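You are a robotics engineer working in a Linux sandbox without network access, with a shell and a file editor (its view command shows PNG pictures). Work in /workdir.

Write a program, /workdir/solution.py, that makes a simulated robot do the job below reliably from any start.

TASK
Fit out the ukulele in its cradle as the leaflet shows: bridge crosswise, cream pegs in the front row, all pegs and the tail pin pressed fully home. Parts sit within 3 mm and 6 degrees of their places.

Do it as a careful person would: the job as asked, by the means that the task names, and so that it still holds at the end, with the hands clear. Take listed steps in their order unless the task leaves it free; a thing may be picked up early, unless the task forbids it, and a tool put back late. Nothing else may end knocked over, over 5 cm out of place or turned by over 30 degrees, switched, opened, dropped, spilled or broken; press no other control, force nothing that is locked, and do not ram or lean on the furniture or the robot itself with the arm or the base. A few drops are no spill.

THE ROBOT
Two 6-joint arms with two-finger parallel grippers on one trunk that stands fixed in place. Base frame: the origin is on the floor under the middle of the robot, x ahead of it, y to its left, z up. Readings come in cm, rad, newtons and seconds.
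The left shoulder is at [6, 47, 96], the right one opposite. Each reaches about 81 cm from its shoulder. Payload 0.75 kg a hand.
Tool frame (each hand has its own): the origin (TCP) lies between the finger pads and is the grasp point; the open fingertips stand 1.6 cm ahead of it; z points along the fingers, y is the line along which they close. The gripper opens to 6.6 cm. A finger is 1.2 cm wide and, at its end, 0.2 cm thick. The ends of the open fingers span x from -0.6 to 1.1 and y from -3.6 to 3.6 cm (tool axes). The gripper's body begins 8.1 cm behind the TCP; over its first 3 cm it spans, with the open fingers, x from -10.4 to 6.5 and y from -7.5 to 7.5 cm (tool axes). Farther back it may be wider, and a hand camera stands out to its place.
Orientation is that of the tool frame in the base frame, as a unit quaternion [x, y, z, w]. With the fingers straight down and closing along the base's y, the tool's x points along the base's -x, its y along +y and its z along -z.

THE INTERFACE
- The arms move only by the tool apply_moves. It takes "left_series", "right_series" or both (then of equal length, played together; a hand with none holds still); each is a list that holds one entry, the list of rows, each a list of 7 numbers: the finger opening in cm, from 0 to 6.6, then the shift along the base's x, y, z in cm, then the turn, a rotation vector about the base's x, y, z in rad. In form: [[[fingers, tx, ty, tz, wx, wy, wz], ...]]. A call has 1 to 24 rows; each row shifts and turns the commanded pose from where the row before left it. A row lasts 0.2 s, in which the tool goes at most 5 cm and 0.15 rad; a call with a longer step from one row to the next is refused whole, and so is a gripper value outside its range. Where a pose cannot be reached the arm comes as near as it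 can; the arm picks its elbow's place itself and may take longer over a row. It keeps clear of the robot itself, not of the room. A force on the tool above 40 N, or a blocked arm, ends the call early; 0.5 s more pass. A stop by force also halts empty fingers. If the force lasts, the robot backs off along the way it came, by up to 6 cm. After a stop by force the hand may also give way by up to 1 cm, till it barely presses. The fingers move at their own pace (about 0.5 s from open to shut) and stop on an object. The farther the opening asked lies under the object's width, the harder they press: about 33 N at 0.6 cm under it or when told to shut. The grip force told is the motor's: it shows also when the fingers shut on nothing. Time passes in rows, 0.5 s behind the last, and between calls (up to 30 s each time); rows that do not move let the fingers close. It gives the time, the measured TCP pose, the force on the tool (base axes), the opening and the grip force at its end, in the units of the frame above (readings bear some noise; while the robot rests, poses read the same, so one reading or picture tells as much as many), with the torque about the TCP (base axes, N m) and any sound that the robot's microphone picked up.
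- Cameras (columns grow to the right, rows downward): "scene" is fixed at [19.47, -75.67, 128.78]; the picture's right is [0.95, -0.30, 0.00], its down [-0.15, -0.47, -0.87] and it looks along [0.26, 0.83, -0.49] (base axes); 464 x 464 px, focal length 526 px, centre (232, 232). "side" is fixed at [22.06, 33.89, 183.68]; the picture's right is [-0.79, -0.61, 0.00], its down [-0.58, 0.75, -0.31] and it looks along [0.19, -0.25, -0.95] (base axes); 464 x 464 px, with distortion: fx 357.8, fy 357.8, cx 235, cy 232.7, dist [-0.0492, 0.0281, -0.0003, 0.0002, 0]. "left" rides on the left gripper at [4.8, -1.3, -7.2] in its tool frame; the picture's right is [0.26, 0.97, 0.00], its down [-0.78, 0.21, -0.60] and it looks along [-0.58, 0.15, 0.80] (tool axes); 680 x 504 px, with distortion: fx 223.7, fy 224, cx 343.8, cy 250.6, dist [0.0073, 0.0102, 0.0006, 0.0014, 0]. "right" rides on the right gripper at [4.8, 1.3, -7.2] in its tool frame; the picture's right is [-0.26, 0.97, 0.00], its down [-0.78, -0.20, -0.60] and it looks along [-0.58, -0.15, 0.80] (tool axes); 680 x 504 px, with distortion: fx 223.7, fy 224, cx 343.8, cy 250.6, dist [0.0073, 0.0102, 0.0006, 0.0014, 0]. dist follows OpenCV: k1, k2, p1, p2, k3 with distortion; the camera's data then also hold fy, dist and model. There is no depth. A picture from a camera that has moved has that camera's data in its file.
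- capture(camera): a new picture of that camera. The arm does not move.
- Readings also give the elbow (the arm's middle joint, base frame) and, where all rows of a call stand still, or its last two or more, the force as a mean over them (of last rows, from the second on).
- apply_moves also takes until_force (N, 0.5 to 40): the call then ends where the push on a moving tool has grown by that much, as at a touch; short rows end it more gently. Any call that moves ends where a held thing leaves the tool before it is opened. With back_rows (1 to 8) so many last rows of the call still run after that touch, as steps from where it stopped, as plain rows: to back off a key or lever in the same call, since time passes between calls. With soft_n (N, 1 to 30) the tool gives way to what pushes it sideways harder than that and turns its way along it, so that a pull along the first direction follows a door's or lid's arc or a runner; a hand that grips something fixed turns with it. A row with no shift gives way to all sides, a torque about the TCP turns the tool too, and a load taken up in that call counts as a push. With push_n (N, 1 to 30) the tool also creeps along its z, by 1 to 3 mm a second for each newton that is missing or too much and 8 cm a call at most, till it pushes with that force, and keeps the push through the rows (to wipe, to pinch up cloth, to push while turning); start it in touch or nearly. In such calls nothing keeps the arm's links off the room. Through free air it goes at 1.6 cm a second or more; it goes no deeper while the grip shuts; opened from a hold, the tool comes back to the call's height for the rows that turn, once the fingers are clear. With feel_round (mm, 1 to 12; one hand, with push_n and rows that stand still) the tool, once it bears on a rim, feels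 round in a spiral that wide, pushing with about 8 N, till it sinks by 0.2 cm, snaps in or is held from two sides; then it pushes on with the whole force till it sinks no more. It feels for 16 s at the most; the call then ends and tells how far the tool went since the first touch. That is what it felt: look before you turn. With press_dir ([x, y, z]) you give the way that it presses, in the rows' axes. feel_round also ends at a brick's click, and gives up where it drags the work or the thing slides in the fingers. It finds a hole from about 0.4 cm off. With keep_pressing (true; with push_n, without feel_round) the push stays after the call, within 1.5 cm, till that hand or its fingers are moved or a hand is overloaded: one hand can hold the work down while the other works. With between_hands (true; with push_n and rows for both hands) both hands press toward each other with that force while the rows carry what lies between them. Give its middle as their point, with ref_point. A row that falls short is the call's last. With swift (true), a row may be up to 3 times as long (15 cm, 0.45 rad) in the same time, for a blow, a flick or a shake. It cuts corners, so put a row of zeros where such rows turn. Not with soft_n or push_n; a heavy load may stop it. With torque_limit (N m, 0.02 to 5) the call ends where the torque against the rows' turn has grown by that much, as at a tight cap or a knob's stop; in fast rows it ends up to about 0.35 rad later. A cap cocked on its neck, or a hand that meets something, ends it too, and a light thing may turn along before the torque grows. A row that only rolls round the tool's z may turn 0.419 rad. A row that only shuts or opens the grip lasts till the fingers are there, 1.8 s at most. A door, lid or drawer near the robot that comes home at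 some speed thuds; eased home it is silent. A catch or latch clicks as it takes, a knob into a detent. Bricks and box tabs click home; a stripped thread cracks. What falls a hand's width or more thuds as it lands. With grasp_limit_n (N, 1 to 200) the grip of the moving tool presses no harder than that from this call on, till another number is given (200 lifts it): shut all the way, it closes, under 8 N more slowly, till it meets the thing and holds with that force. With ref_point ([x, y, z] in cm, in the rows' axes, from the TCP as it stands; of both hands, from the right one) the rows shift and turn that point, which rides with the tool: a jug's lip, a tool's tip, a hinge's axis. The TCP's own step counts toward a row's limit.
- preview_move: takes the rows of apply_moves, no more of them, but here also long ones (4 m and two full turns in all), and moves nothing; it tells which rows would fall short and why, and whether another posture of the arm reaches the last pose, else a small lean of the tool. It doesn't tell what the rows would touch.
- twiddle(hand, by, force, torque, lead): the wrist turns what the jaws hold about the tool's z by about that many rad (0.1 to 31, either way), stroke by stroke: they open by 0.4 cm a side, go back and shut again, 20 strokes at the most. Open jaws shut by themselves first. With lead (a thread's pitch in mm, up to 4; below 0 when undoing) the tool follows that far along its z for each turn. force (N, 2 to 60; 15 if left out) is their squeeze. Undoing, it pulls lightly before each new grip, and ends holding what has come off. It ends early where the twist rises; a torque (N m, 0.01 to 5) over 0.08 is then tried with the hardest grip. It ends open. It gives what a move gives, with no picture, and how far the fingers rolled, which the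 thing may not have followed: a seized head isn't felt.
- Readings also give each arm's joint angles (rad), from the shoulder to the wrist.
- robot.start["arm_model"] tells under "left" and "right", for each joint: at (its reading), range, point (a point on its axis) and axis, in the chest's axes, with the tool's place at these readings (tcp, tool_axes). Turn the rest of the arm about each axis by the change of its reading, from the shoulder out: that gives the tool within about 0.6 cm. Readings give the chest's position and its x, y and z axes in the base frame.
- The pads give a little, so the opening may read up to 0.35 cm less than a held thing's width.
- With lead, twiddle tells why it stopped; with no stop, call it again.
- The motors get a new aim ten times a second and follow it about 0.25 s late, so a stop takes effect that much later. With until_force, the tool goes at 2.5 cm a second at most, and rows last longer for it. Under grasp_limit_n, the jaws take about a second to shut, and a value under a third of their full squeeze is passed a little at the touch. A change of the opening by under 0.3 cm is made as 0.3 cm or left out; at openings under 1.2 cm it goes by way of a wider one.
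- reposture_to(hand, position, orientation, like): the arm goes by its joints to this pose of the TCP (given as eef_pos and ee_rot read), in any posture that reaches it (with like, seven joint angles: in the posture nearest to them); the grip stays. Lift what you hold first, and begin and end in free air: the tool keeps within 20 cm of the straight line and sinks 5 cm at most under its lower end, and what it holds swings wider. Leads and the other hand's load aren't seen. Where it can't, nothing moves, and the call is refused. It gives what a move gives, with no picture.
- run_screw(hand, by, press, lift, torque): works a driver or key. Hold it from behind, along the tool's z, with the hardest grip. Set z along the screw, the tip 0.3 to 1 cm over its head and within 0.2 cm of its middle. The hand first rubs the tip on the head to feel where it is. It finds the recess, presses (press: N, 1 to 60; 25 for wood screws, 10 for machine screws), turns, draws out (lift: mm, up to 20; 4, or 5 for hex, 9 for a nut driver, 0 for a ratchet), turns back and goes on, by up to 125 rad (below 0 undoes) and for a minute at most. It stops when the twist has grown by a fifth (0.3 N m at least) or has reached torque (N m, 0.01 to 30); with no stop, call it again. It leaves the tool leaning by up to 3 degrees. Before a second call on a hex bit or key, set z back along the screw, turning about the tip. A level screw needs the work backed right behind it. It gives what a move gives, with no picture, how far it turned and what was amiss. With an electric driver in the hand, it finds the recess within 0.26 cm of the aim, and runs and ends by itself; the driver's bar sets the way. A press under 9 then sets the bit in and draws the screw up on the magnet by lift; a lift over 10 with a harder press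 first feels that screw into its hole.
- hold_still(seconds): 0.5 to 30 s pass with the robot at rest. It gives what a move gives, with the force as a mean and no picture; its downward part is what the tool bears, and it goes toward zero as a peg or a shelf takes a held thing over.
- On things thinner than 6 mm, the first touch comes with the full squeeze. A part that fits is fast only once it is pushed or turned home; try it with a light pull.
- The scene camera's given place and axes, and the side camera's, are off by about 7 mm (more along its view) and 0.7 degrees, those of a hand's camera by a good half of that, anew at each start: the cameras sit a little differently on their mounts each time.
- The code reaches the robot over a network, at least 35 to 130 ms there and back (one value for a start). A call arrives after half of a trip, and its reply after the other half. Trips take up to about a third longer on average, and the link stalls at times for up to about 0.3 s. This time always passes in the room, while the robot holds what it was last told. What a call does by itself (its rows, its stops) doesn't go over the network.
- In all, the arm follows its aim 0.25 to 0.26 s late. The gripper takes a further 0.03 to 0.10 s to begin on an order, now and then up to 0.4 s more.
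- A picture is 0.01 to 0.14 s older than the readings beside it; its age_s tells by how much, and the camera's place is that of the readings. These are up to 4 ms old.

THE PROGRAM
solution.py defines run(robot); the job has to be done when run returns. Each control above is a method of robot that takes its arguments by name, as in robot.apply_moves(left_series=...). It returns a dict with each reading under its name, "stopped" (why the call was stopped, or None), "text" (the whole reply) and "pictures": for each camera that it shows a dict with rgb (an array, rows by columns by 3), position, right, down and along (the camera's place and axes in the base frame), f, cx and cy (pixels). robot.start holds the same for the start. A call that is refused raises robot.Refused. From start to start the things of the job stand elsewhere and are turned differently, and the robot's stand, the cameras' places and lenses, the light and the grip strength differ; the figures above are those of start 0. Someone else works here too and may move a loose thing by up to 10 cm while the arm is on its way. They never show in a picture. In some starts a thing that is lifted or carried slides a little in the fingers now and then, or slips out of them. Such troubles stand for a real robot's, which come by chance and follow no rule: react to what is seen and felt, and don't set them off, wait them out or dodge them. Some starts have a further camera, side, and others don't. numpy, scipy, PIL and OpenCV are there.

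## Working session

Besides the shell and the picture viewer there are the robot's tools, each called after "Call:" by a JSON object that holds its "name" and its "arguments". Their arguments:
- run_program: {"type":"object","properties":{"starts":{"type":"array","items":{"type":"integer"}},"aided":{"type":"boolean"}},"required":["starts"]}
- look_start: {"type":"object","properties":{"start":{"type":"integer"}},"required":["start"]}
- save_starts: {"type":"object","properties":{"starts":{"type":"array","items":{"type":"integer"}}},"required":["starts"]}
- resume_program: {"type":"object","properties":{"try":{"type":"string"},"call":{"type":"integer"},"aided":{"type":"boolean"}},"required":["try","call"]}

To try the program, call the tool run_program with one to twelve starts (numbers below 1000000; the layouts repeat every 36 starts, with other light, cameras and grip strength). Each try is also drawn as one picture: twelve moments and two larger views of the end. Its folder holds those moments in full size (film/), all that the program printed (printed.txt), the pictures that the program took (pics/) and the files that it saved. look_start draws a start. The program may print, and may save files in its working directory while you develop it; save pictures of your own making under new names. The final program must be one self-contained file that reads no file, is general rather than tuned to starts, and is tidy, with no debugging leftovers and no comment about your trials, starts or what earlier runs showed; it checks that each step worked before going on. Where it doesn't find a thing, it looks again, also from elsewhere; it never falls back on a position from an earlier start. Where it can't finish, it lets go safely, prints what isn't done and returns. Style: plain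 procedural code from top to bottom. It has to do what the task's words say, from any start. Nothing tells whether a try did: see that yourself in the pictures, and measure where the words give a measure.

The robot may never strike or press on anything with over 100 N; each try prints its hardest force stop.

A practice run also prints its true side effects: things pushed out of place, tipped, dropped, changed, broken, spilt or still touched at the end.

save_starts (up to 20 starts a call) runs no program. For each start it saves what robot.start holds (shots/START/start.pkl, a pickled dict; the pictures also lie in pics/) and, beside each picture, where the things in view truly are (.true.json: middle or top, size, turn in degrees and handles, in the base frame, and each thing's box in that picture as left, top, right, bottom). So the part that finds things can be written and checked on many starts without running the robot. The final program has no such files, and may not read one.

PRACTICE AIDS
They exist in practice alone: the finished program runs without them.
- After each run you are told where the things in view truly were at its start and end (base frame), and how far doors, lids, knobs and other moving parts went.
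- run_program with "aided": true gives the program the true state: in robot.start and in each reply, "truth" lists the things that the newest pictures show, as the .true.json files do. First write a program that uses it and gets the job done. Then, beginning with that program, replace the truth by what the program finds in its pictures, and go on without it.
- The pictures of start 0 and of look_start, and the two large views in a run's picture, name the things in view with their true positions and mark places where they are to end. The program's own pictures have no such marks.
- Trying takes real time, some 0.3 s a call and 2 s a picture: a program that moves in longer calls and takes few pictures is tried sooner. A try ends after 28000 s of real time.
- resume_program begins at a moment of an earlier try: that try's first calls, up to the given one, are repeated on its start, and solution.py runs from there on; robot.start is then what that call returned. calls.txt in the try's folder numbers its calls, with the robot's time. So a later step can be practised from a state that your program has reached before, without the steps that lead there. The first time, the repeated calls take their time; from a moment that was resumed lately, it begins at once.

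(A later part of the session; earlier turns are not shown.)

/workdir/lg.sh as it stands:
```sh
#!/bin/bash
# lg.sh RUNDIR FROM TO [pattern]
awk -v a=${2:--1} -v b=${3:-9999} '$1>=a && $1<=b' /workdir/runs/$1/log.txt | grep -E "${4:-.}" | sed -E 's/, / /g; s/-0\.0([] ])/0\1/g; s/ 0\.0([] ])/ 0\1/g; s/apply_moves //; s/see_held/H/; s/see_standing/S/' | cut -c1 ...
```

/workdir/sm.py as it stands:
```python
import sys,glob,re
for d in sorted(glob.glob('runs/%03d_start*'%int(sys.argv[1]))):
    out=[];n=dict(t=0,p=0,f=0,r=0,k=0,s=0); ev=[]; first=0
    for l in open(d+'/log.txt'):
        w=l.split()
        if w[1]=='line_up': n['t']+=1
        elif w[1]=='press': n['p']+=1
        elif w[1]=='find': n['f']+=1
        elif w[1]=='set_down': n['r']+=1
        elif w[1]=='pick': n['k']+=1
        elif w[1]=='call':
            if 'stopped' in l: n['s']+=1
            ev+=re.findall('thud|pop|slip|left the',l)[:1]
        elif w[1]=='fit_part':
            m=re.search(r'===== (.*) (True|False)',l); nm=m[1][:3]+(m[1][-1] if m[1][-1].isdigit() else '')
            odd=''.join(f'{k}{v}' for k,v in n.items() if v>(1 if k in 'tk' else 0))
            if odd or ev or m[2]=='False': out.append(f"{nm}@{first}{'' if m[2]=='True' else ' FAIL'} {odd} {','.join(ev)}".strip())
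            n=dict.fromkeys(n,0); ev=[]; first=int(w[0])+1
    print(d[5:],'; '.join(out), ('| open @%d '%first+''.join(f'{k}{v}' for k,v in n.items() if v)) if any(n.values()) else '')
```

Call:
{"name": "run_program", "arguments": {"starts": [219,220,221,222,223,225,226,227,228,230,231,233]}}

```text
start 219: the program ran to its end; ended at 1603 s after 1097 calls; force stops 1, the hardest at 40 N; side effects: none; picture: runs/038_start219/film.png
truly, at the start (base frame, cm): round soundboard middle [55.8, 35.8, 74.9], turned 69.0 degrees; cream bone saddle middle [39.0, 28.5, 75.4], turned -90.0 degrees; black string nut middle [43.5, 18.9, 74.9], turned -2.0 degrees; dark fretboard middle [42.5, -8.1, 75.1], turned -83.0 degrees; shell medallion middle [35.0, 4.2, 74.7], turned -10.0 degrees; shell medallion middle [40.9, 11.4, 74.7], turned -102.0 degrees; cream tuning peg middle [37.0, -30.5, 76.3], turned -90.0 degrees; cream tuning peg middle [37.0, -35.5, 76.3], turned -90.0 degrees; cream tuning peg middle [37.0, -40.5, 76.3], turned -90.0 degrees; cream tuning peg middle [37.0, -45.5, 76.3], turned -90.0 degrees; black tuning peg middle [42.5, -30.5, 76.3], turned -90.0 degrees; black tuning peg middle [42.5, -35.5, 76.3], turned -90.0 degrees; black tuning peg middle [42.5, -40.5, 76.3], turned -90.0 degrees; black tuning peg middle [42.5, -45.5, 76.3], turned -90.0 degrees; brass tail pin middle [39.7, -50.5, 76.0], turned -90.0 degrees; ukulele body middle [56.0, -10.7, 76.9], turned -90.0 degrees
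truly, at the end (base frame, cm): round soundboard middle [56.2, 7.5, 78.1], turned 92.0 degrees; cream bone saddle middle [56.2, 7.6, 79.2], turned 92.0 degrees; black string nut middle [55.9, -24.3, 78.1], turned -90.0 degrees; dark fretboard middle [56.0, -13.5, 78.2], turned -90.0 degrees; shell medallion middle [53.4, -0.9, 77.9], turned -77.0 degrees; shell medallion middle [58.8, -0.9, 77.9], turned -91.0 degrees; cream tuning peg middle [53.6, -27.9, 78.4], turned 30.0 degrees; cream tuning peg middle [53.6, -30.9, 78.3], turned -106.0 degrees; cream tuning peg middle [53.6, -33.9, 78.4], turned -122.0 degrees; cream tuning peg middle [53.6, -36.9, 78.4], turned 45.0 degrees; black tuning peg middle [58.2, -27.9, 78.4], turned 148.0 degrees; black tuning peg middle [58.2, -30.9, 78.4], turned 150.0 degrees; black tuning peg middle [58.2, -34.0, 78.4], turned -107.0 degrees; black tuning peg middle [58.2, -36.9, 78.4], turned -106.0 degrees; brass tail pin middle [56.2, 15.9, 78.0], turned -59.0 degrees
The ukulele is fitted out.
223 looks 1097 calls 1603 s; wall 2052

start 220: the program ran to its end; ended at 1534 s after 884 calls; force stops 2, the hardest at 40 N; side effects: none; picture: runs/038_start220/film.png
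truly, at the start (base frame, cm): round soundboard middle [49.4, 32.3, 74.9], turned -75.0 degrees; cream bone saddle middle [39.0, 28.5, 75.4], turned -90.0 degrees; black string nut middle [43.3, 17.4, 74.9], turned 60.0 degrees; dark fretboard middle [39.0, -4.3, 75.1], turned -96.0 degrees; shell medallion middle [65.7, 28.5, 74.7], turned -8.0 degrees; shell medallion middle [42.2, 10.2, 74.7], turned -74.0 degrees; cream tuning peg middle [37.0, -30.5, 76.3], turned -90.0 degrees; cream tuning peg middle [37.0, -35.5, 76.3], turned -90.0 degrees; cream tuning peg middle [37.0, -40.5, 76.3], turned -90.0 degrees; cream tuning peg middle [37.0, -45.5, 76.3], turned -90.0 degrees; black tuning peg middle [42.5, -30.5, 76.3], turned -90.0 degrees; black tuning peg middle [42.5, -35.5, 76.3], turned -90.0 degrees; black tuning peg middle [42.5, -40.5, 76.3], turned -90.0 degrees; black tuning peg middle [42.5, -45.5, 76.3], turned -90.0 degrees; brass tail pin middle [39.7, -50.5, 76.0], turned -90.0 degrees; ukulele body middle [56.0, -10.7, 76.9], turned -90.0 degrees
truly, at the end (base frame, cm): round soundboard middle [56.2, 7.4, 78.1], turned 91.0 degrees; cream bone saddle middle [56.2, 7.4, 79.2], turned 91.0 degrees; black string nut middle [56.0, -24.4, 78.1], turned -90.0 degrees; dark fretboard middle [56.0, -13.6, 78.3], turned -90.0 degrees; shell medallion middle [58.9, -1.0, 77.9], turned -58.0 degrees; shell medallion middle [53.5, -1.0, 77.9], turned -121.0 degrees; cream tuning peg middle [53.6, -28.0, 78.4], turned 17.0 degrees; cream tuning peg middle [53.6, -31.0, 78.4], turned -106.0 degrees; cream tuning peg middle [53.5, -34.0, 78.4], turned -121.0 degrees; cream tuning peg middle [53.5, -37.0, 78.4], turned 43.0 degrees; black tuning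 peg middle [58.2, -28.0, 78.4], turned 17.0 degrees; black tuning peg middle [58.2, -31.0, 78.4], turned 30.0 degrees; black tuning peg middle [58.1, -34.0, 78.4], turned -89.0 degrees; black tuning peg middle [58.1, -37.1, 78.4], turned 28.0 degrees; brass tail pin middle [56.2, 15.8, 78.0], turned -1.0 degrees
The ukulele is fitted out.
221 looks 884 calls 1534 s; wall 1830

start 221: the program ran to its end; ended at 1223 s after 747 calls; force stops 0; side effects: none; picture: runs/038_start221/film.png
truly, at the start (base frame, cm): round soundboard middle [54.9, 35.9, 74.9], turned -77.0 degrees; cream bone saddle middle [39.0, 28.5, 75.4], turned -90.0 degrees; black string nut middle [45.0, 32.2, 74.9], turned 78.0 degrees; dark fretboard middle [40.5, -12.9, 75.0], turned -100.0 degrees; shell medallion middle [34.4, 17.2, 74.7], turned 146.0 degrees; shell medallion middle [42.8, 4.0, 74.7], turned 73.0 degrees; cream tuning peg middle [37.0, -30.5, 76.3], turned -90.0 degrees; cream tuning peg middle [37.0, -35.5, 76.3], turned -90.0 degrees; cream tuning peg middle [37.0, -40.5, 76.3], turned -90.0 degrees; cream tuning peg middle [37.0, -45.5, 76.3], turned -90.0 degrees; black tuning peg middle [42.5, -30.5, 76.3], turned -90.0 degrees; black tuning peg middle [42.5, -35.5, 76.3], turned -90.0 degrees; black tuning peg middle [42.5, -40.5, 76.3], turned -90.0 degrees; black tuning peg middle [42.5, -45.5, 76.3], turned -90.0 degrees; brass tail pin middle [39.7, -50.5, 76.0], turned -90.0 degrees; ukulele body middle [56.0, -10.7, 76.9], turned -90.0 degrees
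truly, at the end (base frame, cm): round soundboard middle [56.0, 7.5, 78.1], turned -88.0 degrees; cream bone saddle middle [56.0, 7.5, 79.2], turned 92.0 degrees; black string nut middle [56.0, -24.3, 78.1], turned -90.0 degrees; dark fretboard middle [55.9, -13.6, 78.3], turned -90.0 degrees; shell medallion middle [53.3, -1.0, 77.9], turned -108.0 degrees; shell medallion middle [58.7, -0.9, 77.9], turned 31.0 degrees; cream tuning peg middle [53.6, -27.9, 78.4], turned -120.0 degrees; cream tuning peg middle [53.7, -31.0, 78.4], turned 46.0 degrees; cream tuning peg middle [53.7, -33.9, 78.4], turned -121.0 degrees; cream tuning peg middle [53.6, -36.9, 78.4], turned -121.0 degrees; black tuning peg middle [58.3, -27.9, 78.4], turned -108.0 degrees; black tuning peg middle [58.3, -30.9, 78.4], turned -107.0 degrees; black tuning peg middle [58.3, -33.9, 78.4], turned -107.0 degrees; black tuning peg middle [58.2, -36.9, 78.4], turned -105.0 degrees; brass tail pin middle [55.9, 15.9, 78.0], turned 14.0 degrees
The ukulele is fitted out.
179 looks 747 calls 1222 s; wall 1503

start 222: the program ran to its end; ended at 1402 s after 854 calls; force stops 0; side effects: none; picture: runs/038_start222/film.png
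truly, at the start (base frame, cm): round soundboard middle [64.4, 32.7, 74.9], turned -106.0 degrees; cream bone saddle middle [39.0, 28.5, 75.4], turned -90.0 degrees; black string nut middle [44.2, -3.3, 74.9], turned -16.0 degrees; dark fretboard middle [37.8, -8.6, 75.2], turned -87.0 degrees; shell medallion middle [49.1, 26.3, 74.7], turned -125.0 degrees; shell medallion middle [39.6, -22.0, 74.7], turned -81.0 degrees; cream tuning peg middle [37.0, -30.5, 76.3], turned -90.0 degrees; cream tuning peg middle [37.0, -35.5, 76.3], turned -90.0 degrees; cream tuning peg middle [37.0, -40.5, 76.3], turned -90.0 degrees; cream tuning peg middle [37.0, -45.5, 76.3], turned -90.0 degrees; black tuning peg middle [42.5, -30.5, 76.3], turned -90.0 degrees; black tuning peg middle [42.5, -35.5, 76.3], turned -90.0 degrees; black tuning peg middle [42.5, -40.5, 76.3], turned -90.0 degrees; black tuning peg middle [42.5, -45.5, 76.3], turned -90.0 degrees; brass tail pin middle [39.7, -50.5, 76.0], turned -90.0 degrees; ukulele body middle [56.0, -10.7, 76.9], turned -90.0 degrees
truly, at the end (base frame, cm): round soundboard middle [56.2, 7.5, 78.1], turned -89.0 degrees; cream bone saddle middle [56.3, 7.5, 79.2], turned 91.0 degrees; black string nut middle [56.0, -24.3, 78.1], turned -90.0 degrees; dark fretboard middle [56.1, -13.6, 78.2], turned -90.0 degrees; shell medallion middle [58.9, -1.0, 77.9], turned -57.0 degrees; shell medallion middle [53.5, -1.0, 77.9], turned 15.0 degrees; cream tuning peg middle [53.7, -28.0, 78.4], turned 30.0 degrees; cream tuning peg middle [53.6, -31.0, 78.3], turned 3.0 degrees; cream tuning peg middle [53.6, -34.0, 78.4], turned 46.0 degrees; cream tuning peg middle [53.6, -37.0, 78.4], turned -108.0 degrees; black tuning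 peg middle [58.3, -28.0, 78.4], turned 30.0 degrees; black tuning peg middle [58.2, -31.0, 78.4], turned -90.0 degrees; black tuning peg middle [58.2, -34.0, 78.3], turned -106.0 degrees; black tuning peg middle [58.2, -37.0, 78.3], turned -91.0 degrees; brass tail pin middle [56.2, 15.8, 78.0], turned 76.0 degrees
The ukulele is fitted out.
219 looks 854 calls 1402 s; wall 1751

start 223: the program ran to its end; ended at 1245 s after 717 calls; force stops 0; side effects: none; picture: runs/038_start223/film.png
truly, at the start (base frame, cm): round soundboard middle [64.8, 31.1, 74.9], turned 120.0 degrees; cream bone saddle middle [39.0, 28.5, 75.4], turned -90.0 degrees; black string nut middle [34.5, 37.6, 74.9], turned 65.0 degrees; dark fretboard middle [41.4, -3.7, 75.0], turned -83.0 degrees; shell medallion middle [42.2, 40.0, 74.7], turned -56.0 degrees; shell medallion middle [40.0, 15.9, 74.7], turned -67.0 degrees; cream tuning peg middle [37.0, -30.5, 76.3], turned -90.0 degrees; cream tuning peg middle [37.0, -35.5, 76.3], turned -90.0 degrees; cream tuning peg middle [37.0, -40.5, 76.3], turned -90.0 degrees; cream tuning peg middle [37.0, -45.5, 76.3], turned -90.0 degrees; black tuning peg middle [42.5, -30.5, 76.3], turned -90.0 degrees; black tuning peg middle [42.5, -35.5, 76.3], turned -90.0 degrees; black tuning peg middle [42.5, -40.5, 76.3], turned -90.0 degrees; black tuning peg middle [42.5, -45.5, 76.3], turned -90.0 degrees; brass tail pin middle [39.7, -50.5, 76.0], turned -90.0 degrees; ukulele body middle [56.0, -10.7, 76.9], turned -90.0 degrees
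truly, at the end (base frame, cm): round soundboard middle [56.2, 7.4, 78.1], turned 91.0 degrees; cream bone saddle middle [56.1, 7.3, 79.2], turned 91.0 degrees; black string nut middle [55.9, -24.5, 78.1], turned 90.0 degrees; dark fretboard middle [56.0, -13.7, 78.3], turned -91.0 degrees; shell medallion middle [53.5, -1.1, 77.9], turned -16.0 degrees; shell medallion middle [58.8, -1.1, 77.9], turned -167.0 degrees; cream tuning peg middle [53.6, -28.1, 78.4], turned 30.0 degrees; cream tuning peg middle [53.6, -31.1, 78.4], turned -107.0 degrees; cream tuning peg middle [53.5, -34.1, 78.4], turned -107.0 degrees; cream tuning peg middle [53.5, -37.1, 78.3], turned 46.0 degrees; black tuning peg middle [58.2, -28.1, 78.3], turned 18.0 degrees; black tuning peg middle [58.2, -31.1, 78.4], turned 30.0 degrees; black tuning peg middle [58.1, -34.1, 78.3], turned -90.0 degrees; black tuning peg middle [58.1, -37.1, 78.5], turned 26.0 degrees; brass tail pin middle [56.2, 15.7, 78.0], turned 60.0 degrees
The ukulele is fitted out.
177 looks 717 calls 1245 s; wall 1575

start 225: the program ran to its end; ended at 1292 s after 793 calls; force stops 0; side effects: none; picture: runs/038_start225/film.png
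truly, at the start (base frame, cm): round soundboard middle [54.6, 35.7, 74.9], turned 128.0 degrees; cream bone saddle middle [39.0, 28.5, 75.4], turned -90.0 degrees; black string nut middle [32.0, 2.8, 74.9], turned 46.0 degrees; dark fretboard middle [41.2, -14.3, 75.1], turned -75.0 degrees; shell medallion middle [33.8, 21.1, 74.7], turned 8.0 degrees; shell medallion middle [32.1, -19.8, 74.7], turned 117.0 degrees; cream tuning peg middle [37.0, -30.5, 76.3], turned -90.0 degrees; cream tuning peg middle [37.0, -35.5, 76.3], turned -90.0 degrees; cream tuning peg middle [37.0, -40.5, 76.3], turned -90.0 degrees; cream tuning peg middle [37.0, -45.5, 76.3], turned -90.0 degrees; black tuning peg middle [42.5, -30.5, 76.3], turned -90.0 degrees; black tuning peg middle [42.5, -35.5, 76.3], turned -90.0 degrees; black tuning peg middle [42.5, -40.5, 76.3], turned -90.0 degrees; black tuning peg middle [42.5, -45.5, 76.3], turned -90.0 degrees; brass tail pin middle [39.7, -50.5, 76.0], turned -90.0 degrees; ukulele body middle [56.0, -10.7, 76.9], turned -90.0 degrees
truly, at the end (base frame, cm): round soundboard middle [56.1, 7.4, 78.1], turned 93.0 degrees; cream bone saddle middle [56.1, 7.4, 79.2], turned 93.0 degrees; black string nut middle [56.0, -24.4, 78.1], turned 90.0 degrees; dark fretboard middle [56.0, -13.6, 78.2], turned -90.0 degrees; shell medallion middle [53.4, -1.1, 77.9], turned -104.0 degrees; shell medallion middle [58.7, -1.0, 77.9], turned -136.0 degrees; cream tuning peg middle [53.7, -28.0, 78.4], turned 31.0 degrees; cream tuning peg middle [53.7, -31.0, 78.4], turned -105.0 degrees; cream tuning peg middle [53.6, -34.0, 78.4], turned -106.0 degrees; cream tuning peg middle [53.6, -37.0, 78.3], turned 44.0 degrees; black tuning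 peg middle [58.3, -28.0, 78.3], turned -91.0 degrees; black tuning peg middle [58.3, -31.0, 78.4], turned -91.0 degrees; black tuning peg middle [58.3, -34.0, 78.4], turned -91.0 degrees; black tuning peg middle [58.2, -37.0, 78.4], turned 24.0 degrees; brass tail pin middle [56.0, 15.8, 78.0], turned -88.0 degrees
The ukulele is fitted out.
197 looks 793 calls 1292 s; wall 1599

start 226: the program ran to its end; ended at 1522 s after 846 calls; force stops 1, the hardest at 40 N; side effects: none; picture: runs/038_start226/film.png
truly, at the start (base frame, cm): round soundboard middle [55.0, 38.2, 74.9], turned 159.0 degrees; cream bone saddle middle [39.0, 28.5, 75.4], turned -90.0 degrees; black string nut middle [38.4, 38.6, 74.9], turned 161.0 degrees; dark fretboard middle [38.7, -8.9, 75.2], turned -96.0 degrees; shell medallion middle [60.6, 22.3, 74.7], turned -90.0 degrees; shell medallion middle [48.5, 24.6, 74.7], turned 148.0 degrees; cream tuning peg middle [37.0, -30.5, 76.3], turned -90.0 degrees; cream tuning peg middle [37.0, -35.5, 76.3], turned -90.0 degrees; cream tuning peg middle [37.0, -40.5, 76.3], turned -90.0 degrees; cream tuning peg middle [37.0, -45.5, 76.3], turned -90.0 degrees; black tuning peg middle [42.5, -30.5, 76.3], turned -90.0 degrees; black tuning peg middle [42.5, -35.5, 76.3], turned -90.0 degrees; black tuning peg middle [42.5, -40.5, 76.3], turned -90.0 degrees; black tuning peg middle [42.5, -45.5, 76.3], turned -90.0 degrees; brass tail pin middle [39.7, -50.5, 76.0], turned -90.0 degrees; ukulele body middle [56.0, -10.7, 76.9], turned -90.0 degrees
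truly, at the end (base frame, cm): round soundboard middle [56.2, 7.4, 78.1], turned 90.0 degrees; cream bone saddle middle [56.2, 7.4, 79.2], turned 90.0 degrees; black string nut middle [55.9, -24.4, 78.1], turned -91.0 degrees; dark fretboard middle [56.0, -13.7, 78.2], turned -90.0 degrees; shell medallion middle [53.4, -1.1, 77.9], turned -73.0 degrees; shell medallion middle [58.8, -1.2, 77.9], turned -135.0 degrees; cream tuning peg middle [53.6, -28.1, 78.4], turned 31.0 degrees; cream tuning peg middle [53.6, -31.1, 78.4], turned 43.0 degrees; cream tuning peg middle [53.5, -34.1, 78.4], turned 29.0 degrees; cream tuning peg middle [53.6, -37.1, 78.4], turned 46.0 degrees; black tuning peg middle [58.2, -28.1, 78.4], turned -108.0 degrees; black tuning peg middle [58.1, -31.1, 78.4], turned -91.0 degrees; black tuning peg middle [58.1, -34.1, 78.4], turned -90.0 degrees; black tuning peg middle [58.1, -37.1, 78.4], turned 31.0 degrees; brass tail pin middle [56.2, 15.7, 78.0], turned -16.0 degrees
The ukulele is fitted out.
234 looks 846 calls 1522 s; wall 1768

start 227: the program ran to its end; ended at 1703 s after 945 calls; force stops 1, the hardest at 40 N; side effects: none; picture: runs/038_start227/film.png
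truly, at the start (base frame, cm): round soundboard middle [59.8, 34.7, 74.9], turned -180.0 degrees; cream bone saddle middle [39.0, 28.5, 75.4], turned -90.0 degrees; black string nut middle [44.0, 37.9, 74.9], turned 154.0 degrees; dark fretboard middle [37.7, -9.0, 75.2], turned -90.0 degrees; shell medallion middle [37.4, 15.5, 74.7], turned -98.0 degrees; shell medallion middle [43.5, 2.1, 74.7], turned -137.0 degrees; cream tuning peg middle [37.0, -30.5, 76.3], turned -90.0 degrees; cream tuning peg middle [37.0, -35.5, 76.3], turned -90.0 degrees; cream tuning peg middle [37.0, -40.5, 76.3], turned -90.0 degrees; cream tuning peg middle [37.0, -45.5, 76.3], turned -90.0 degrees; black tuning peg middle [42.5, -30.5, 76.3], turned -90.0 degrees; black tuning peg middle [42.5, -35.5, 76.3], turned -90.0 degrees; black tuning peg middle [42.5, -40.5, 76.3], turned -90.0 degrees; black tuning peg middle [42.5, -45.5, 76.3], turned -90.0 degrees; brass tail pin middle [39.7, -50.5, 76.0], turned -90.0 degrees; ukulele body middle [56.0, -10.7, 76.9], turned -90.0 degrees
truly, at the end (base frame, cm): round soundboard middle [56.0, 7.5, 78.1], turned -89.0 degrees; cream bone saddle middle [56.0, 7.5, 79.2], turned 91.0 degrees; black string nut middle [56.0, -24.3, 78.1], turned -90.0 degrees; dark fretboard middle [37.7, -9.0, 75.2], turned -90.0 degrees; shell medallion middle [53.3, -0.9, 77.9], turned -15.0 degrees; shell medallion middle [58.7, -0.8, 77.9], turned -90.0 degrees; cream tuning peg middle [53.7, -27.9, 78.4], turned 16.0 degrees; cream tuning peg middle [53.7, -30.9, 78.4], turned 30.0 degrees; cream tuning peg middle [53.7, -33.9, 78.4], turned 29.0 degrees; cream tuning peg middle [53.6, -36.9, 78.4], turned 46.0 degrees; black tuning peg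 middle [58.3, -27.9, 78.4], turned 16.0 degrees; black tuning peg middle [58.3, -30.9, 78.4], turned 15.0 degrees; black tuning peg middle [58.3, -33.9, 78.3], turned -105.0 degrees; black tuning peg middle [58.3, -36.9, 78.4], turned 30.0 degrees; brass tail pin middle [55.9, 15.9, 78.0], turned -47.0 degrees
Not done: fretboard
270 looks 945 calls 1703 s; wall 2006

start 228: the program ran to its end; ended at 1248 s after 751 calls; force stops 0; side effects: none; picture: runs/038_start228/film.png
truly, at the start (base frame, cm): round soundboard middle [49.8, 39.8, 74.9], turned -83.0 degrees; cream bone saddle middle [39.0, 28.5, 75.4], turned -90.0 degrees; black string nut middle [44.1, 16.9, 74.9], turned -127.0 degrees; dark fretboard middle [34.3, -8.7, 75.0], turned -90.0 degrees; shell medallion middle [33.4, 15.9, 74.7], turned -68.0 degrees; shell medallion middle [43.4, -11.3, 74.7], turned -21.0 degrees; cream tuning peg middle [37.0, -30.5, 76.3], turned -90.0 degrees; cream tuning peg middle [37.0, -35.5, 76.3], turned -90.0 degrees; cream tuning peg middle [37.0, -40.5, 76.3], turned -90.0 degrees; cream tuning peg middle [37.0, -45.5, 76.3], turned -90.0 degrees; black tuning peg middle [42.5, -30.5, 76.3], turned -90.0 degrees; black tuning peg middle [42.5, -35.5, 76.3], turned -90.0 degrees; black tuning peg middle [42.5, -40.5, 76.3], turned -90.0 degrees; black tuning peg middle [42.5, -45.5, 76.3], turned -90.0 degrees; brass tail pin middle [39.7, -50.5, 76.0], turned -90.0 degrees; ukulele body middle [56.0, -10.7, 76.9], turned -90.0 degrees
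truly, at the end (base frame, cm): round soundboard middle [56.2, 7.3, 78.1], turned 90.0 degrees; cream bone saddle middle [56.2, 7.4, 79.2], turned 90.0 degrees; black string nut middle [56.0, -24.4, 78.1], turned 90.0 degrees; dark fretboard middle [56.0, -13.7, 78.2], turned -90.0 degrees; shell medallion middle [53.4, -1.1, 77.9], turned 14.0 degrees; shell medallion middle [58.8, -1.1, 77.9], turned 59.0 degrees; cream tuning peg middle [53.6, -28.1, 78.4], turned 30.0 degrees; cream tuning peg middle [53.6, -31.0, 78.4], turned 46.0 degrees; cream tuning peg middle [53.6, -34.0, 78.4], turned -106.0 degrees; cream tuning peg middle [53.5, -37.1, 78.4], turned 44.0 degrees; black tuning peg middle [58.2, -28.1, 78.4], turned 14.0 degrees; black tuning peg middle [58.2, -31.1, 78.4], turned 31.0 degrees; black tuning peg middle [58.1, -34.1, 78.5], turned -90.0 degrees; black tuning peg middle [58.1, -37.1, 78.4], turned -105.0 degrees; brass tail pin middle [56.2, 15.7, 78.0], turned -105.0 degrees
The ukulele is fitted out.
179 looks 751 calls 1248 s; wall 1604

start 230: the program ran to its end; ended at 1164 s after 703 calls; force stops 0; side effects: none; picture: runs/038_start230/film.png
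truly, at the start (base frame, cm): round soundboard middle [42.7, 40.7, 74.9], turned -29.0 degrees; cream bone saddle middle [39.0, 28.5, 75.4], turned -90.0 degrees; black string nut middle [42.1, 13.4, 74.9], turned 163.0 degrees; dark fretboard middle [40.2, -8.9, 75.2], turned -98.0 degrees; shell medallion middle [33.4, 7.7, 74.7], turned -108.0 degrees; shell medallion middle [32.5, 28.7, 74.7], turned 96.0 degrees; cream tuning peg middle [37.0, -30.5, 76.3], turned -90.0 degrees; cream tuning peg middle [37.0, -35.5, 76.3], turned -90.0 degrees; cream tuning peg middle [37.0, -40.5, 76.3], turned -90.0 degrees; cream tuning peg middle [37.0, -45.5, 76.3], turned -90.0 degrees; black tuning peg middle [42.5, -30.5, 76.3], turned -90.0 degrees; black tuning peg middle [42.5, -35.5, 76.3], turned -90.0 degrees; black tuning peg middle [42.5, -40.5, 76.3], turned -90.0 degrees; black tuning peg middle [42.5, -45.5, 76.3], turned -90.0 degrees; brass tail pin middle [39.7, -50.5, 76.0], turned -90.0 degrees; ukulele body middle [56.0, -10.7, 76.9], turned -90.0 degrees
truly, at the end (base frame, cm): round soundboard middle [56.2, 7.4, 78.1], turned -90.0 degrees; cream bone saddle middle [56.2, 7.4, 79.2], turned 90.0 degrees; black string nut middle [55.9, -24.3, 78.1], turned 90.0 degrees; dark fretboard middle [56.0, -13.6, 78.2], turned -91.0 degrees; shell medallion middle [58.8, -1.0, 77.9], turned -179.0 degrees; shell medallion middle [53.4, -1.1, 77.9], turned -29.0 degrees; cream tuning peg middle [53.6, -28.0, 78.4], turned 30.0 degrees; cream tuning peg middle [53.6, -31.0, 78.4], turned 46.0 degrees; cream tuning peg middle [53.6, -34.0, 78.4], turned 47.0 degrees; cream tuning peg middle [53.5, -37.0, 78.4], turned 45.0 degrees; black tuning peg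 middle [58.2, -28.0, 78.5], turned 17.0 degrees; black tuning peg middle [58.2, -31.0, 78.4], turned 31.0 degrees; black tuning peg middle [58.2, -34.0, 78.4], turned 21.0 degrees; black tuning peg middle [58.2, -37.0, 78.4], turned 31.0 degrees; brass tail pin middle [56.2, 15.8, 78.0], turned 25.0 degrees
The ukulele is fitted out.
171 looks 703 calls 1164 s; wall 1481

start 231: the program ran to its end; ended at 1432 s after 973 calls; force stops 0; side effects: none; picture: runs/038_start231/film.png
truly, at the start (base frame, cm): round soundboard middle [48.1, 33.4, 74.9], turned -132.0 degrees; cream bone saddle middle [34.0, 23.5, 75.4], turned -90.0 degrees; black string nut middle [32.1, 5.4, 74.9], turned 111.0 degrees; dark fretboard middle [37.9, -13.8, 74.9], turned -90.0 degrees; shell medallion middle [35.5, 0.0, 74.7], turned -25.0 degrees; shell medallion middle [55.7, 17.8, 74.7], turned -132.0 degrees; cream tuning peg middle [32.0, -35.5, 76.3], turned -90.0 degrees; cream tuning peg middle [32.0, -40.5, 76.3], turned -90.0 degrees; cream tuning peg middle [32.0, -45.5, 76.3], turned -90.0 degrees; cream tuning peg middle [32.0, -50.5, 76.3], turned -90.0 degrees; black tuning peg middle [37.5, -35.5, 76.3], turned -90.0 degrees; black tuning peg middle [37.5, -40.5, 76.3], turned -90.0 degrees; black tuning peg middle [37.5, -45.5, 76.3], turned -90.0 degrees; black tuning peg middle [37.5, -50.5, 76.3], turned -90.0 degrees; brass tail pin middle [34.7, -55.5, 76.0], turned -90.0 degrees; ukulele body middle [51.0, -15.7, 76.9], turned -90.0 degrees
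truly, at the end (base frame, cm): round soundboard middle [51.2, 2.5, 78.1], turned 93.0 degrees; cream bone saddle middle [51.3, 2.5, 79.2], turned 93.0 degrees; black string nut middle [51.0, -29.2, 78.1], turned 90.0 degrees; dark fretboard middle [51.0, -18.5, 78.2], turned -90.0 degrees; shell medallion middle [48.4, -5.8, 77.9], turned -14.0 degrees; shell medallion middle [53.8, -6.0, 77.9], turned -91.0 degrees; cream tuning peg middle [48.6, -32.9, 78.3], turned 32.0 degrees; cream tuning peg middle [48.6, -35.9, 78.3], turned -136.0 degrees; cream tuning peg middle [48.5, -38.9, 78.5], turned -122.0 degrees; cream tuning peg middle [48.5, -41.9, 78.4], turned -120.0 degrees; black tuning peg middle [53.2, -32.9, 78.4], turned 27.0 degrees; black tuning peg middle [53.2, -35.9, 78.4], turned -121.0 degrees; black tuning peg middle [53.1, -38.9, 78.4], turned -107.0 degrees; black tuning peg middle [53.1, -41.9, 78.4], turned -108.0 degrees; brass tail pin middle [51.2, 10.9, 78.0], turned -136.0 degrees
The ukulele is fitted out.
242 looks 973 calls 1432 s; wall 1814

start 233: the program ran to its end; ended at 1904 s after 1066 calls; force stops 0; side effects: none; picture: runs/038_start233/film.png
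truly, at the start (base frame, cm): round soundboard middle [63.8, 37.8, 74.9], turned 22.0 degrees; cream bone saddle middle [39.0, 28.5, 75.4], turned -90.0 degrees; black string nut middle [44.9, 17.2, 74.9], turned -156.0 degrees; dark fretboard middle [37.8, -3.9, 75.1], turned -86.0 degrees; shell medallion middle [44.2, 39.1, 74.7], turned -13.0 degrees; shell medallion middle [44.0, -6.0, 74.7], turned 60.0 degrees; cream tuning peg middle [37.0, -30.5, 76.3], turned -90.0 degrees; cream tuning peg middle [37.0, -35.5, 76.3], turned -90.0 degrees; cream tuning peg middle [37.0, -40.5, 76.3], turned -90.0 degrees; cream tuning peg middle [37.0, -45.5, 76.3], turned -90.0 degrees; black tuning peg middle [42.5, -30.5, 76.3], turned -90.0 degrees; black tuning peg middle [42.5, -35.5, 76.3], turned -90.0 degrees; black tuning peg middle [42.5, -40.5, 76.3], turned -90.0 degrees; black tuning peg middle [42.5, -45.5, 76.3], turned -90.0 degrees; brass tail pin middle [39.7, -50.5, 76.0], turned -90.0 degrees; ukulele body middle [56.0, -10.7, 76.9], turned -90.0 degrees
truly, at the end (base frame, cm): round soundboard middle [56.1, 7.4, 78.1], turned 93.0 degrees; cream bone saddle middle [56.1, 7.4, 79.2], turned 93.0 degrees; black string nut middle [55.9, -24.3, 78.1], turned -90.0 degrees; dark fretboard middle [56.0, -13.6, 78.2], turned -90.0 degrees; shell medallion middle [53.4, -1.0, 77.9], turned -121.0 degrees; shell medallion middle [58.8, -1.0, 77.9], turned 135.0 degrees; cream tuning peg middle [53.6, -28.0, 78.4], turned 31.0 degrees; cream tuning peg middle [53.6, -31.0, 78.4], turned 31.0 degrees; cream tuning peg middle [53.6, -34.0, 78.3], turned -120.0 degrees; cream tuning peg middle [53.6, -36.9, 78.4], turned 44.0 degrees; black tuning peg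 middle [58.2, -28.0, 78.4], turned -106.0 degrees; black tuning peg middle [58.2, -31.0, 78.4], turned -106.0 degrees; black tuning peg middle [58.2, -34.0, 78.4], turned -105.0 degrees; black tuning peg middle [58.1, -37.0, 78.4], turned -105.0 degrees; brass tail pin middle [56.1, 15.8, 78.0], turned -77.0 degrees
The ukulele is fitted out.
284 looks 1066 calls 1904 s; wall 2376
```

```bash
cd /workdir; python3 sm.py 38; ./lg.sh 038_start227 -1 110 | grep -v sink | grep -v " H " | head -70
```

```text
038_start219 nut@24 r1k2; sad@40 t3r1k2; tai@68 r1k2; med1@84 t11r1k2s1; med2@122 t3; bla1@134 t2p1; bla4@166 p1; cre1@179 p1; cre2@192 p1 
038_start220 fre@14 f3k4; nut@50 r1k2; sad@66 s1; tai@75 p1r1k2; med1@97 t2r2k3s1; med2@122 f1k2; bla1@133 p1; cre1@173 p1; cre2@186 p1; cre4@208 p1 
038_start221 fre@14 k2; nut@24 f1r1k3; sad@43 t2; tai@56 p1r1k2; med1@78 k2; bla1@96 p1; bla2@109 p1; cre1@139 p1 
038_start222 nut@22 f1k2; sad@35 t3p1f1r1k3; tai@72 p2r1k2; med1@99 t2; med2@109 t2f1k2; bla1@127 p1; bla3@149 p1; bla4@162 p1; cre2@184 p1; cre4@206 p1 
038_start223 nut@22 f1r1k3s1 left the; tai@51 p1r1k2; bla3@107 p1; cre2@138 p1; cre3@151 p1; cre4@164 p1 
038_start225 sou@0 k2; fre@16 f1k2; nut@33 t2f1k2; sad@49 t3; tai@63 p1r1k2; bla1@103 p1; bla2@116 p1; bla4@138 t2; cre1@149 p1; cre2@162 p1; cre4@184 p1 
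038_start226 fre@14 f9k10s1 left the; nut@98 f2r1k4; tai@132 r1k2; med2@156 s1 
038_start227 fre@14 FAIL f11k12; nut@116 r1k2; tai@141 t3p1r1k2; med1@167 s1; bla3@200 p1; cre1@222 p1; cre2@235 p1; cre3@248 p1 
038_start228 nut@22 t2r1k2; tai@49 p1f1r1k3; bla2@100 p1; cre1@131 p1; cre2@144 p1; cre4@166 p1 
038_start230 fre@16 f1k2s1 left the; tai@45 p2r1k2; med1@72 t2; med2@82 f1; cre2@140 p1 
038_start231 nut@24 t2; sad@35 t2f1k2; med2@80 t6p10k6; bla3@176 p1; cre1@198 p1; cre2@211 p1 
038_start233 fre@14 f7k8; nut@86 f2r4k8s1 left the; sad@132 t2p2k2; tai@158 t3p1r1k2; cre2@245 p1; cre3@258 p1; cre4@271 p1 
5 survey 15
6 S True [59.58 34.47 74.12] uku 0.73/17 sou 0.96/387 sou 0.96/387
7 S True [59.58 34.47 74.12] uku 0.60/15 sou 0.82/317 sou 0.82/317
8 pick soundboard True left cost 0.55 w 1.8 tilt 28.19 False
11 line_up 2 -0.19 +0.11 h +0.69 +1.13 r +0.4 +2.5 +0.4
12 push_in 0 +0.01 -0.06 h -0.66 -0.26 r 0 +2.3 -0.0
12 enter ----- soundboard True 14
13 inspect soundboard True proud 0.04 +0.05 -0.05 h -0.60 -0.56 r +0.0 +0.2 -0.2 uku 0.95/1108 sou 0.92/262
13 fit_part ===== soundboard True 34 calls; now 51 t 100.5 cpu 21.33 wall 155.17
15 S False [79.44 56.83 74.14] fre 0.23/31 fre 0.17/22 fre 0.29/73
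16 S False [79.44 56.83 74.14] fre 0.15/69 fre 0.25/27 fre 0.33/76
16 pick fretboard False left cost 3.3 w 4.2 tilt 30.0 True
22 survey 3
22 survey 0
22 survey 0
22 find fretboard True [74.83 56.11 74.52] 0.29
24 S False [74.81 56.1 74.52] fre 0.41/181 fre 0.19/19 fre 0.34/134
25 S True [74.1 56.29 74.61] fre 0.50/254 fre 0.50/254 fre 0.50/276
25 pick fretboard False left cost 2.17 w 4.2 tilt 25.0 True
31 survey 3
31 survey 0
31 survey 0
31 find fretboard True [72.86 56.5 74.54] 2.83
33 S False [72.85 56.49 74.54] fre 0.06/6 fre 0.00/0 fre 0.36/111
34 S False [72.85 56.49 74.54] fre 0.12/18 fre 0.00/0 fre 0.34/123
34 pick fretboard False left cost 2.66 w 4.2 tilt 15.0 True
40 survey 3
40 survey 0
40 survey 0
40 find fretboard True [75.01 56.42 74.52] 0.59
42 S False [75.0 56.41 74.52] fre 0.35/139 fre 0.00/0 fre 0.38/154
43 S True [75.22 56.83 74.35] fre 0.43/163 fre 0.00/0 fre 0.55/261
43 pick fretboard False left cost 3.8 w 4.2 tilt 35.0 True
49 survey 3
49 survey 0
49 survey 0
49 find fretboard True [72.34 56.59 74.51] 1.44
51 S False [72.34 56.58 74.51] fre 0.13/39 fre 0.00/0 fre 0.34/102
52 S False [72.34 56.58 74.51] fre 0.20/31 fre 0.00/0 fre 0.33/133
52 pick fretboard False left cost 3.52 w 4.2 tilt 10.0 True
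58 survey 3
58 survey 0
58 survey 0
58 find fretboard True [77.33 56.51 74.53] 0.6
60 S True [77.02 56.71 74.44] fre 0.20/22 fre 0.00/0 fre 0.41/187
61 S False [77.02 56.71 74.44] fre 0.14/33 fre 0.00/0 fre 0.30/121
61 pick fretboard False left cost 5.3 w 4.2 tilt 35.0 True
67 survey 3
67 survey 0
67 survey 0
67 find fretboard True [74.02 56.58 74.53] 0.73
69 S False [74.01 56.56 74.53] fre 0.29/131 fre 0.00/0 fre 0.34/88
70 S False [74.01 56.56 74.53] fre 0.37/200 fre 0.00/0 fre 0.44/116
70 pick fretboard False left cost 5.16 w 4.2 tilt 10.0 True
76 survey 3
76 survey 0
76 survey 0
76 find fretboard True [75.88 56.64 74.53] 0.8
78 S False [75.87 56.62 74.53] fre 0.16/16 fre 0.00/0 fre 0.40/160
79 S False [75.87 56.62 74.53] fre 0.22/70 fre 0.00/0 fre 0.37/167
79 pick fretboard False left cost 6.19 w 4.2 tilt 30.0 True
85 survey 3
85 survey 0
85 survey 0
85 find fretboard True [73.85 56.54 74.53] 0.64
87 S False [73.85 56.52 74.52] fre 0.28/134 fre 0.00/0 fre 0.36/104
88 S False [73.85 56.52 74.52] fre 0.37/196 fre 0.00/0 fre 0.31/90
88 pick fretboard False left cost 6.81 w 4.2 tilt 10.0 True
94 survey 3
94 survey 0
```

```bash
cd /workdir; ls; ls src; wc -l src/*; cat src/20_shapes.py
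```

```text
b.sh
crops.py
dev
dv.py
e1.py
e10.py
e2.py
e3.py
e4.py
e5.py
e6.py
e7.py
e8.py
e9.py
ed.py
eng.py
eng0.py
explib.py
expo.npy
hu.py
hues.pkl
lg.sh
lint.py
lv.py
m1.py
m10.py
m2.py
m3.py
m4.py
m5.py
m6.py
m7.py
m8.py
m9.py
med.pkl
mkres.py
mont.py
pics
pins.pkl
pk.py
plot.py
runs
shots
sm.py
solution.py
src
src_ctx10
src_ctx11
src_ctx12
src_ctx13a
src_ctx5
src_ctx6
src_ctx7
src_ctx8
start0
t.py
t1.py
t10.py
t11.py
t12.py
t13.py
t14.py
t15.py
t16.py
t17.py
t18.py
t19.py
t2.py
t20.py
t21.py
t22.py
t23.py
t24.py
t25.py
t26.py
t27.py
t28.py
t29.py
t3.py
t30.py
t31.py
t32.py
t33.py
t34.py
t35.py
t36.py
t37.py
t38.py
t39.py
t4.py
t40.py
t41.py
t42.py
t43.py
t44.py
t45.py
t46.py
t47.py
t48.py
t49.py
t5.py
t50.py
t51.py
t52.py
t53.py
t54.py
t55.py
t56.py
t57.py
t58.py
t59.py
t6.py
t60.py
t61.py
t62.py
t63.py
t64.py
t65.py
t66.py
t67.py
t68.py
t69.py
t6b.py
t7.py
t70.py
t71.py
t8.py
t9.py
two.sh
uk.pkl
v
ws.py
00_head.py
10_geom.py
15_kinematics.py
20_shapes.py
30_vision.py
35_things.py
40_scene.py
50_arm.py
60_plan.py
70_survey.py
75_hands.py
80_job.py
    6 src/00_head.py
   80 src/10_geom.py
   57 src/15_kinematics.py
   69 src/20_shapes.py
  271 src/30_vision.py
  141 src/35_things.py
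  263 src/40_scene.py
  195 src/50_arm.py
  154 src/60_plan.py
  109 src/70_survey.py
  394 src/75_hands.py
  100 src/80_job.py
 1839 total
# ---------------------------------------------------------------- shapes

# A paint is a box in (log red/green, log blue/green, log green), taken against the table's green.
# Further boxes are for gloss or glare, and for shade.
PAINTS = {
    "table": [[(-0.09, 0.09), (-0.12, 0.12), (-0.85, 0.45)]],
    "orange": [[(0.46, 0.72), (-0.75, -0.03), (-0.62, 0.35)], [(0.34, 0.50), (-0.03, 0.20), (-0.10, 0.70)],
               [(0.54, 0.72), (-0.75, -0.20), (-1.90, -0.60)]],
    "wood": [[(0.31, 0.44), (-0.32, -0.04), (-0.40, 0.55)], [(0.26, 0.42), (-0.10, 0.09), (0.18, 0.70)]],
    "cream": [[(0.18, 0.31), (0.04, 0.25), (-0.45, 0.90)]],
    "brown": [[(0.30, 0.62), (-0.35, 0.15), (-1.50, -0.35)], [(0.28, 0.45), (0.00, 0.25), (-0.80, -0.08)],
              [(0.50, 0.72), (-0.62, -0.20), (-2.40, -1.35)]],
    "black": [[(-0.15, 0.60), (-0.45, 0.45), (-4.00, -0.85)]],
    "ebony": [[(-0.15, 0.45), (-0.30, 0.50), (-4.00, -1.00)], [(0.13, 0.32), (0.08, 0.32), (-1.00, -0.25)]],
    "ink": [[(-0.10, 1.60), (-1.60, 0.45), (-4.00, -0.55)]],
    "brass": [[(0.05, 1.00), (-2.20, -0.66), (-1.60, 0.10)], [(0.30, 0.60), (-1.10, -0.52), (-0.05, 0.90)]],
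    "shell": [[(-0.35, 0.55), (-0.30, 0.35), (-3.00, -0.70)], [(0.05, 0.30), (0.12, 0.35), (-0.90, 1.20)]],
    "petal": [[(0.12, 0.32), (0.02, 0.30), (-0.25, 1.20)]],
    "any": [[(-9, 9), (-9, 9), (-9, 9)]],
}
PAINT = {name: k for k, name in enumerate(PAINTS)}
PAINT_BOX = np.array([(3 * boxes)[:3] for boxes in PAINTS.values()], np.float32)
PAINT_SOFT = np.array([0.05, 0.08, 0.14], np.float32)


def circle(radius, x=0.0, y=0.0, n=24):
    a = np.arange(n) * 2 * np.pi / n
    return np.c_[x + radius * np.cos(a), y + radius * np.sin(a)]


def oblong(length, width, x=0.0, y=0.0):
    return np.array([[1, 1], [-1, 1], [-1, -1], [1, -1]]) * [length / 2, width / 2] + [x, y]


def at_height(outline, z):
    return np.c_[outline, np.full(len(outline), float(z))]


def solid(points, paint, weight=1.0):
    """A convex piece. Its outline in a picture is fitted with that weight."""
    points = np.asarray(points, float)
    planes = np.unique(np.round(ConvexHull(points).equations, 5), axis=0)
    middle = points.mean(0)
    return dict(points=points, planes=planes, paint=PAINT[paint], weight=weight, middle=middle,
                radius=np.linalg.norm(points - middle, axis=1).max())


def prism(outline, z0, z1, paint, weight=1.0):
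    return solid(np.r_[at_height(outline, z0), at_height(outline, z1)], paint, weight)


def lathe(profile, paint, weight=1.0, x=0.0, y=0.0):
    return solid(np.vstack([at_height(circle(r, x, y), z) for r, z in profile]), paint, weight)


def marks(outline, z, breadth, inside, outside="any", weight=1.0, wall=0, closed=True):
    """Edges that run anticlockwise round a patch of that breadth on a level face, as rows of
    start, end, inner paint, outer paint, weight, the wall below (+1: seen, -1: hidden, 0: either), and breadth."""
    a = at_height(outline, z)
    rest = np.tile([PAINT[inside], PAINT[outside], weight, wall, breadth], (len(a), 1))
    rows = np.c_[a, np.roll(a, -1, 0), rest]
    return rows if closed else rows[:-1]


def shape(solids, edges=(), showing=1.0):
    """Of a shiny thing's edges only a share is showing."""
    return dict(solids=solids, marks=np.vstack([np.zeros((0, 11)), *edges]), showing=showing)
```

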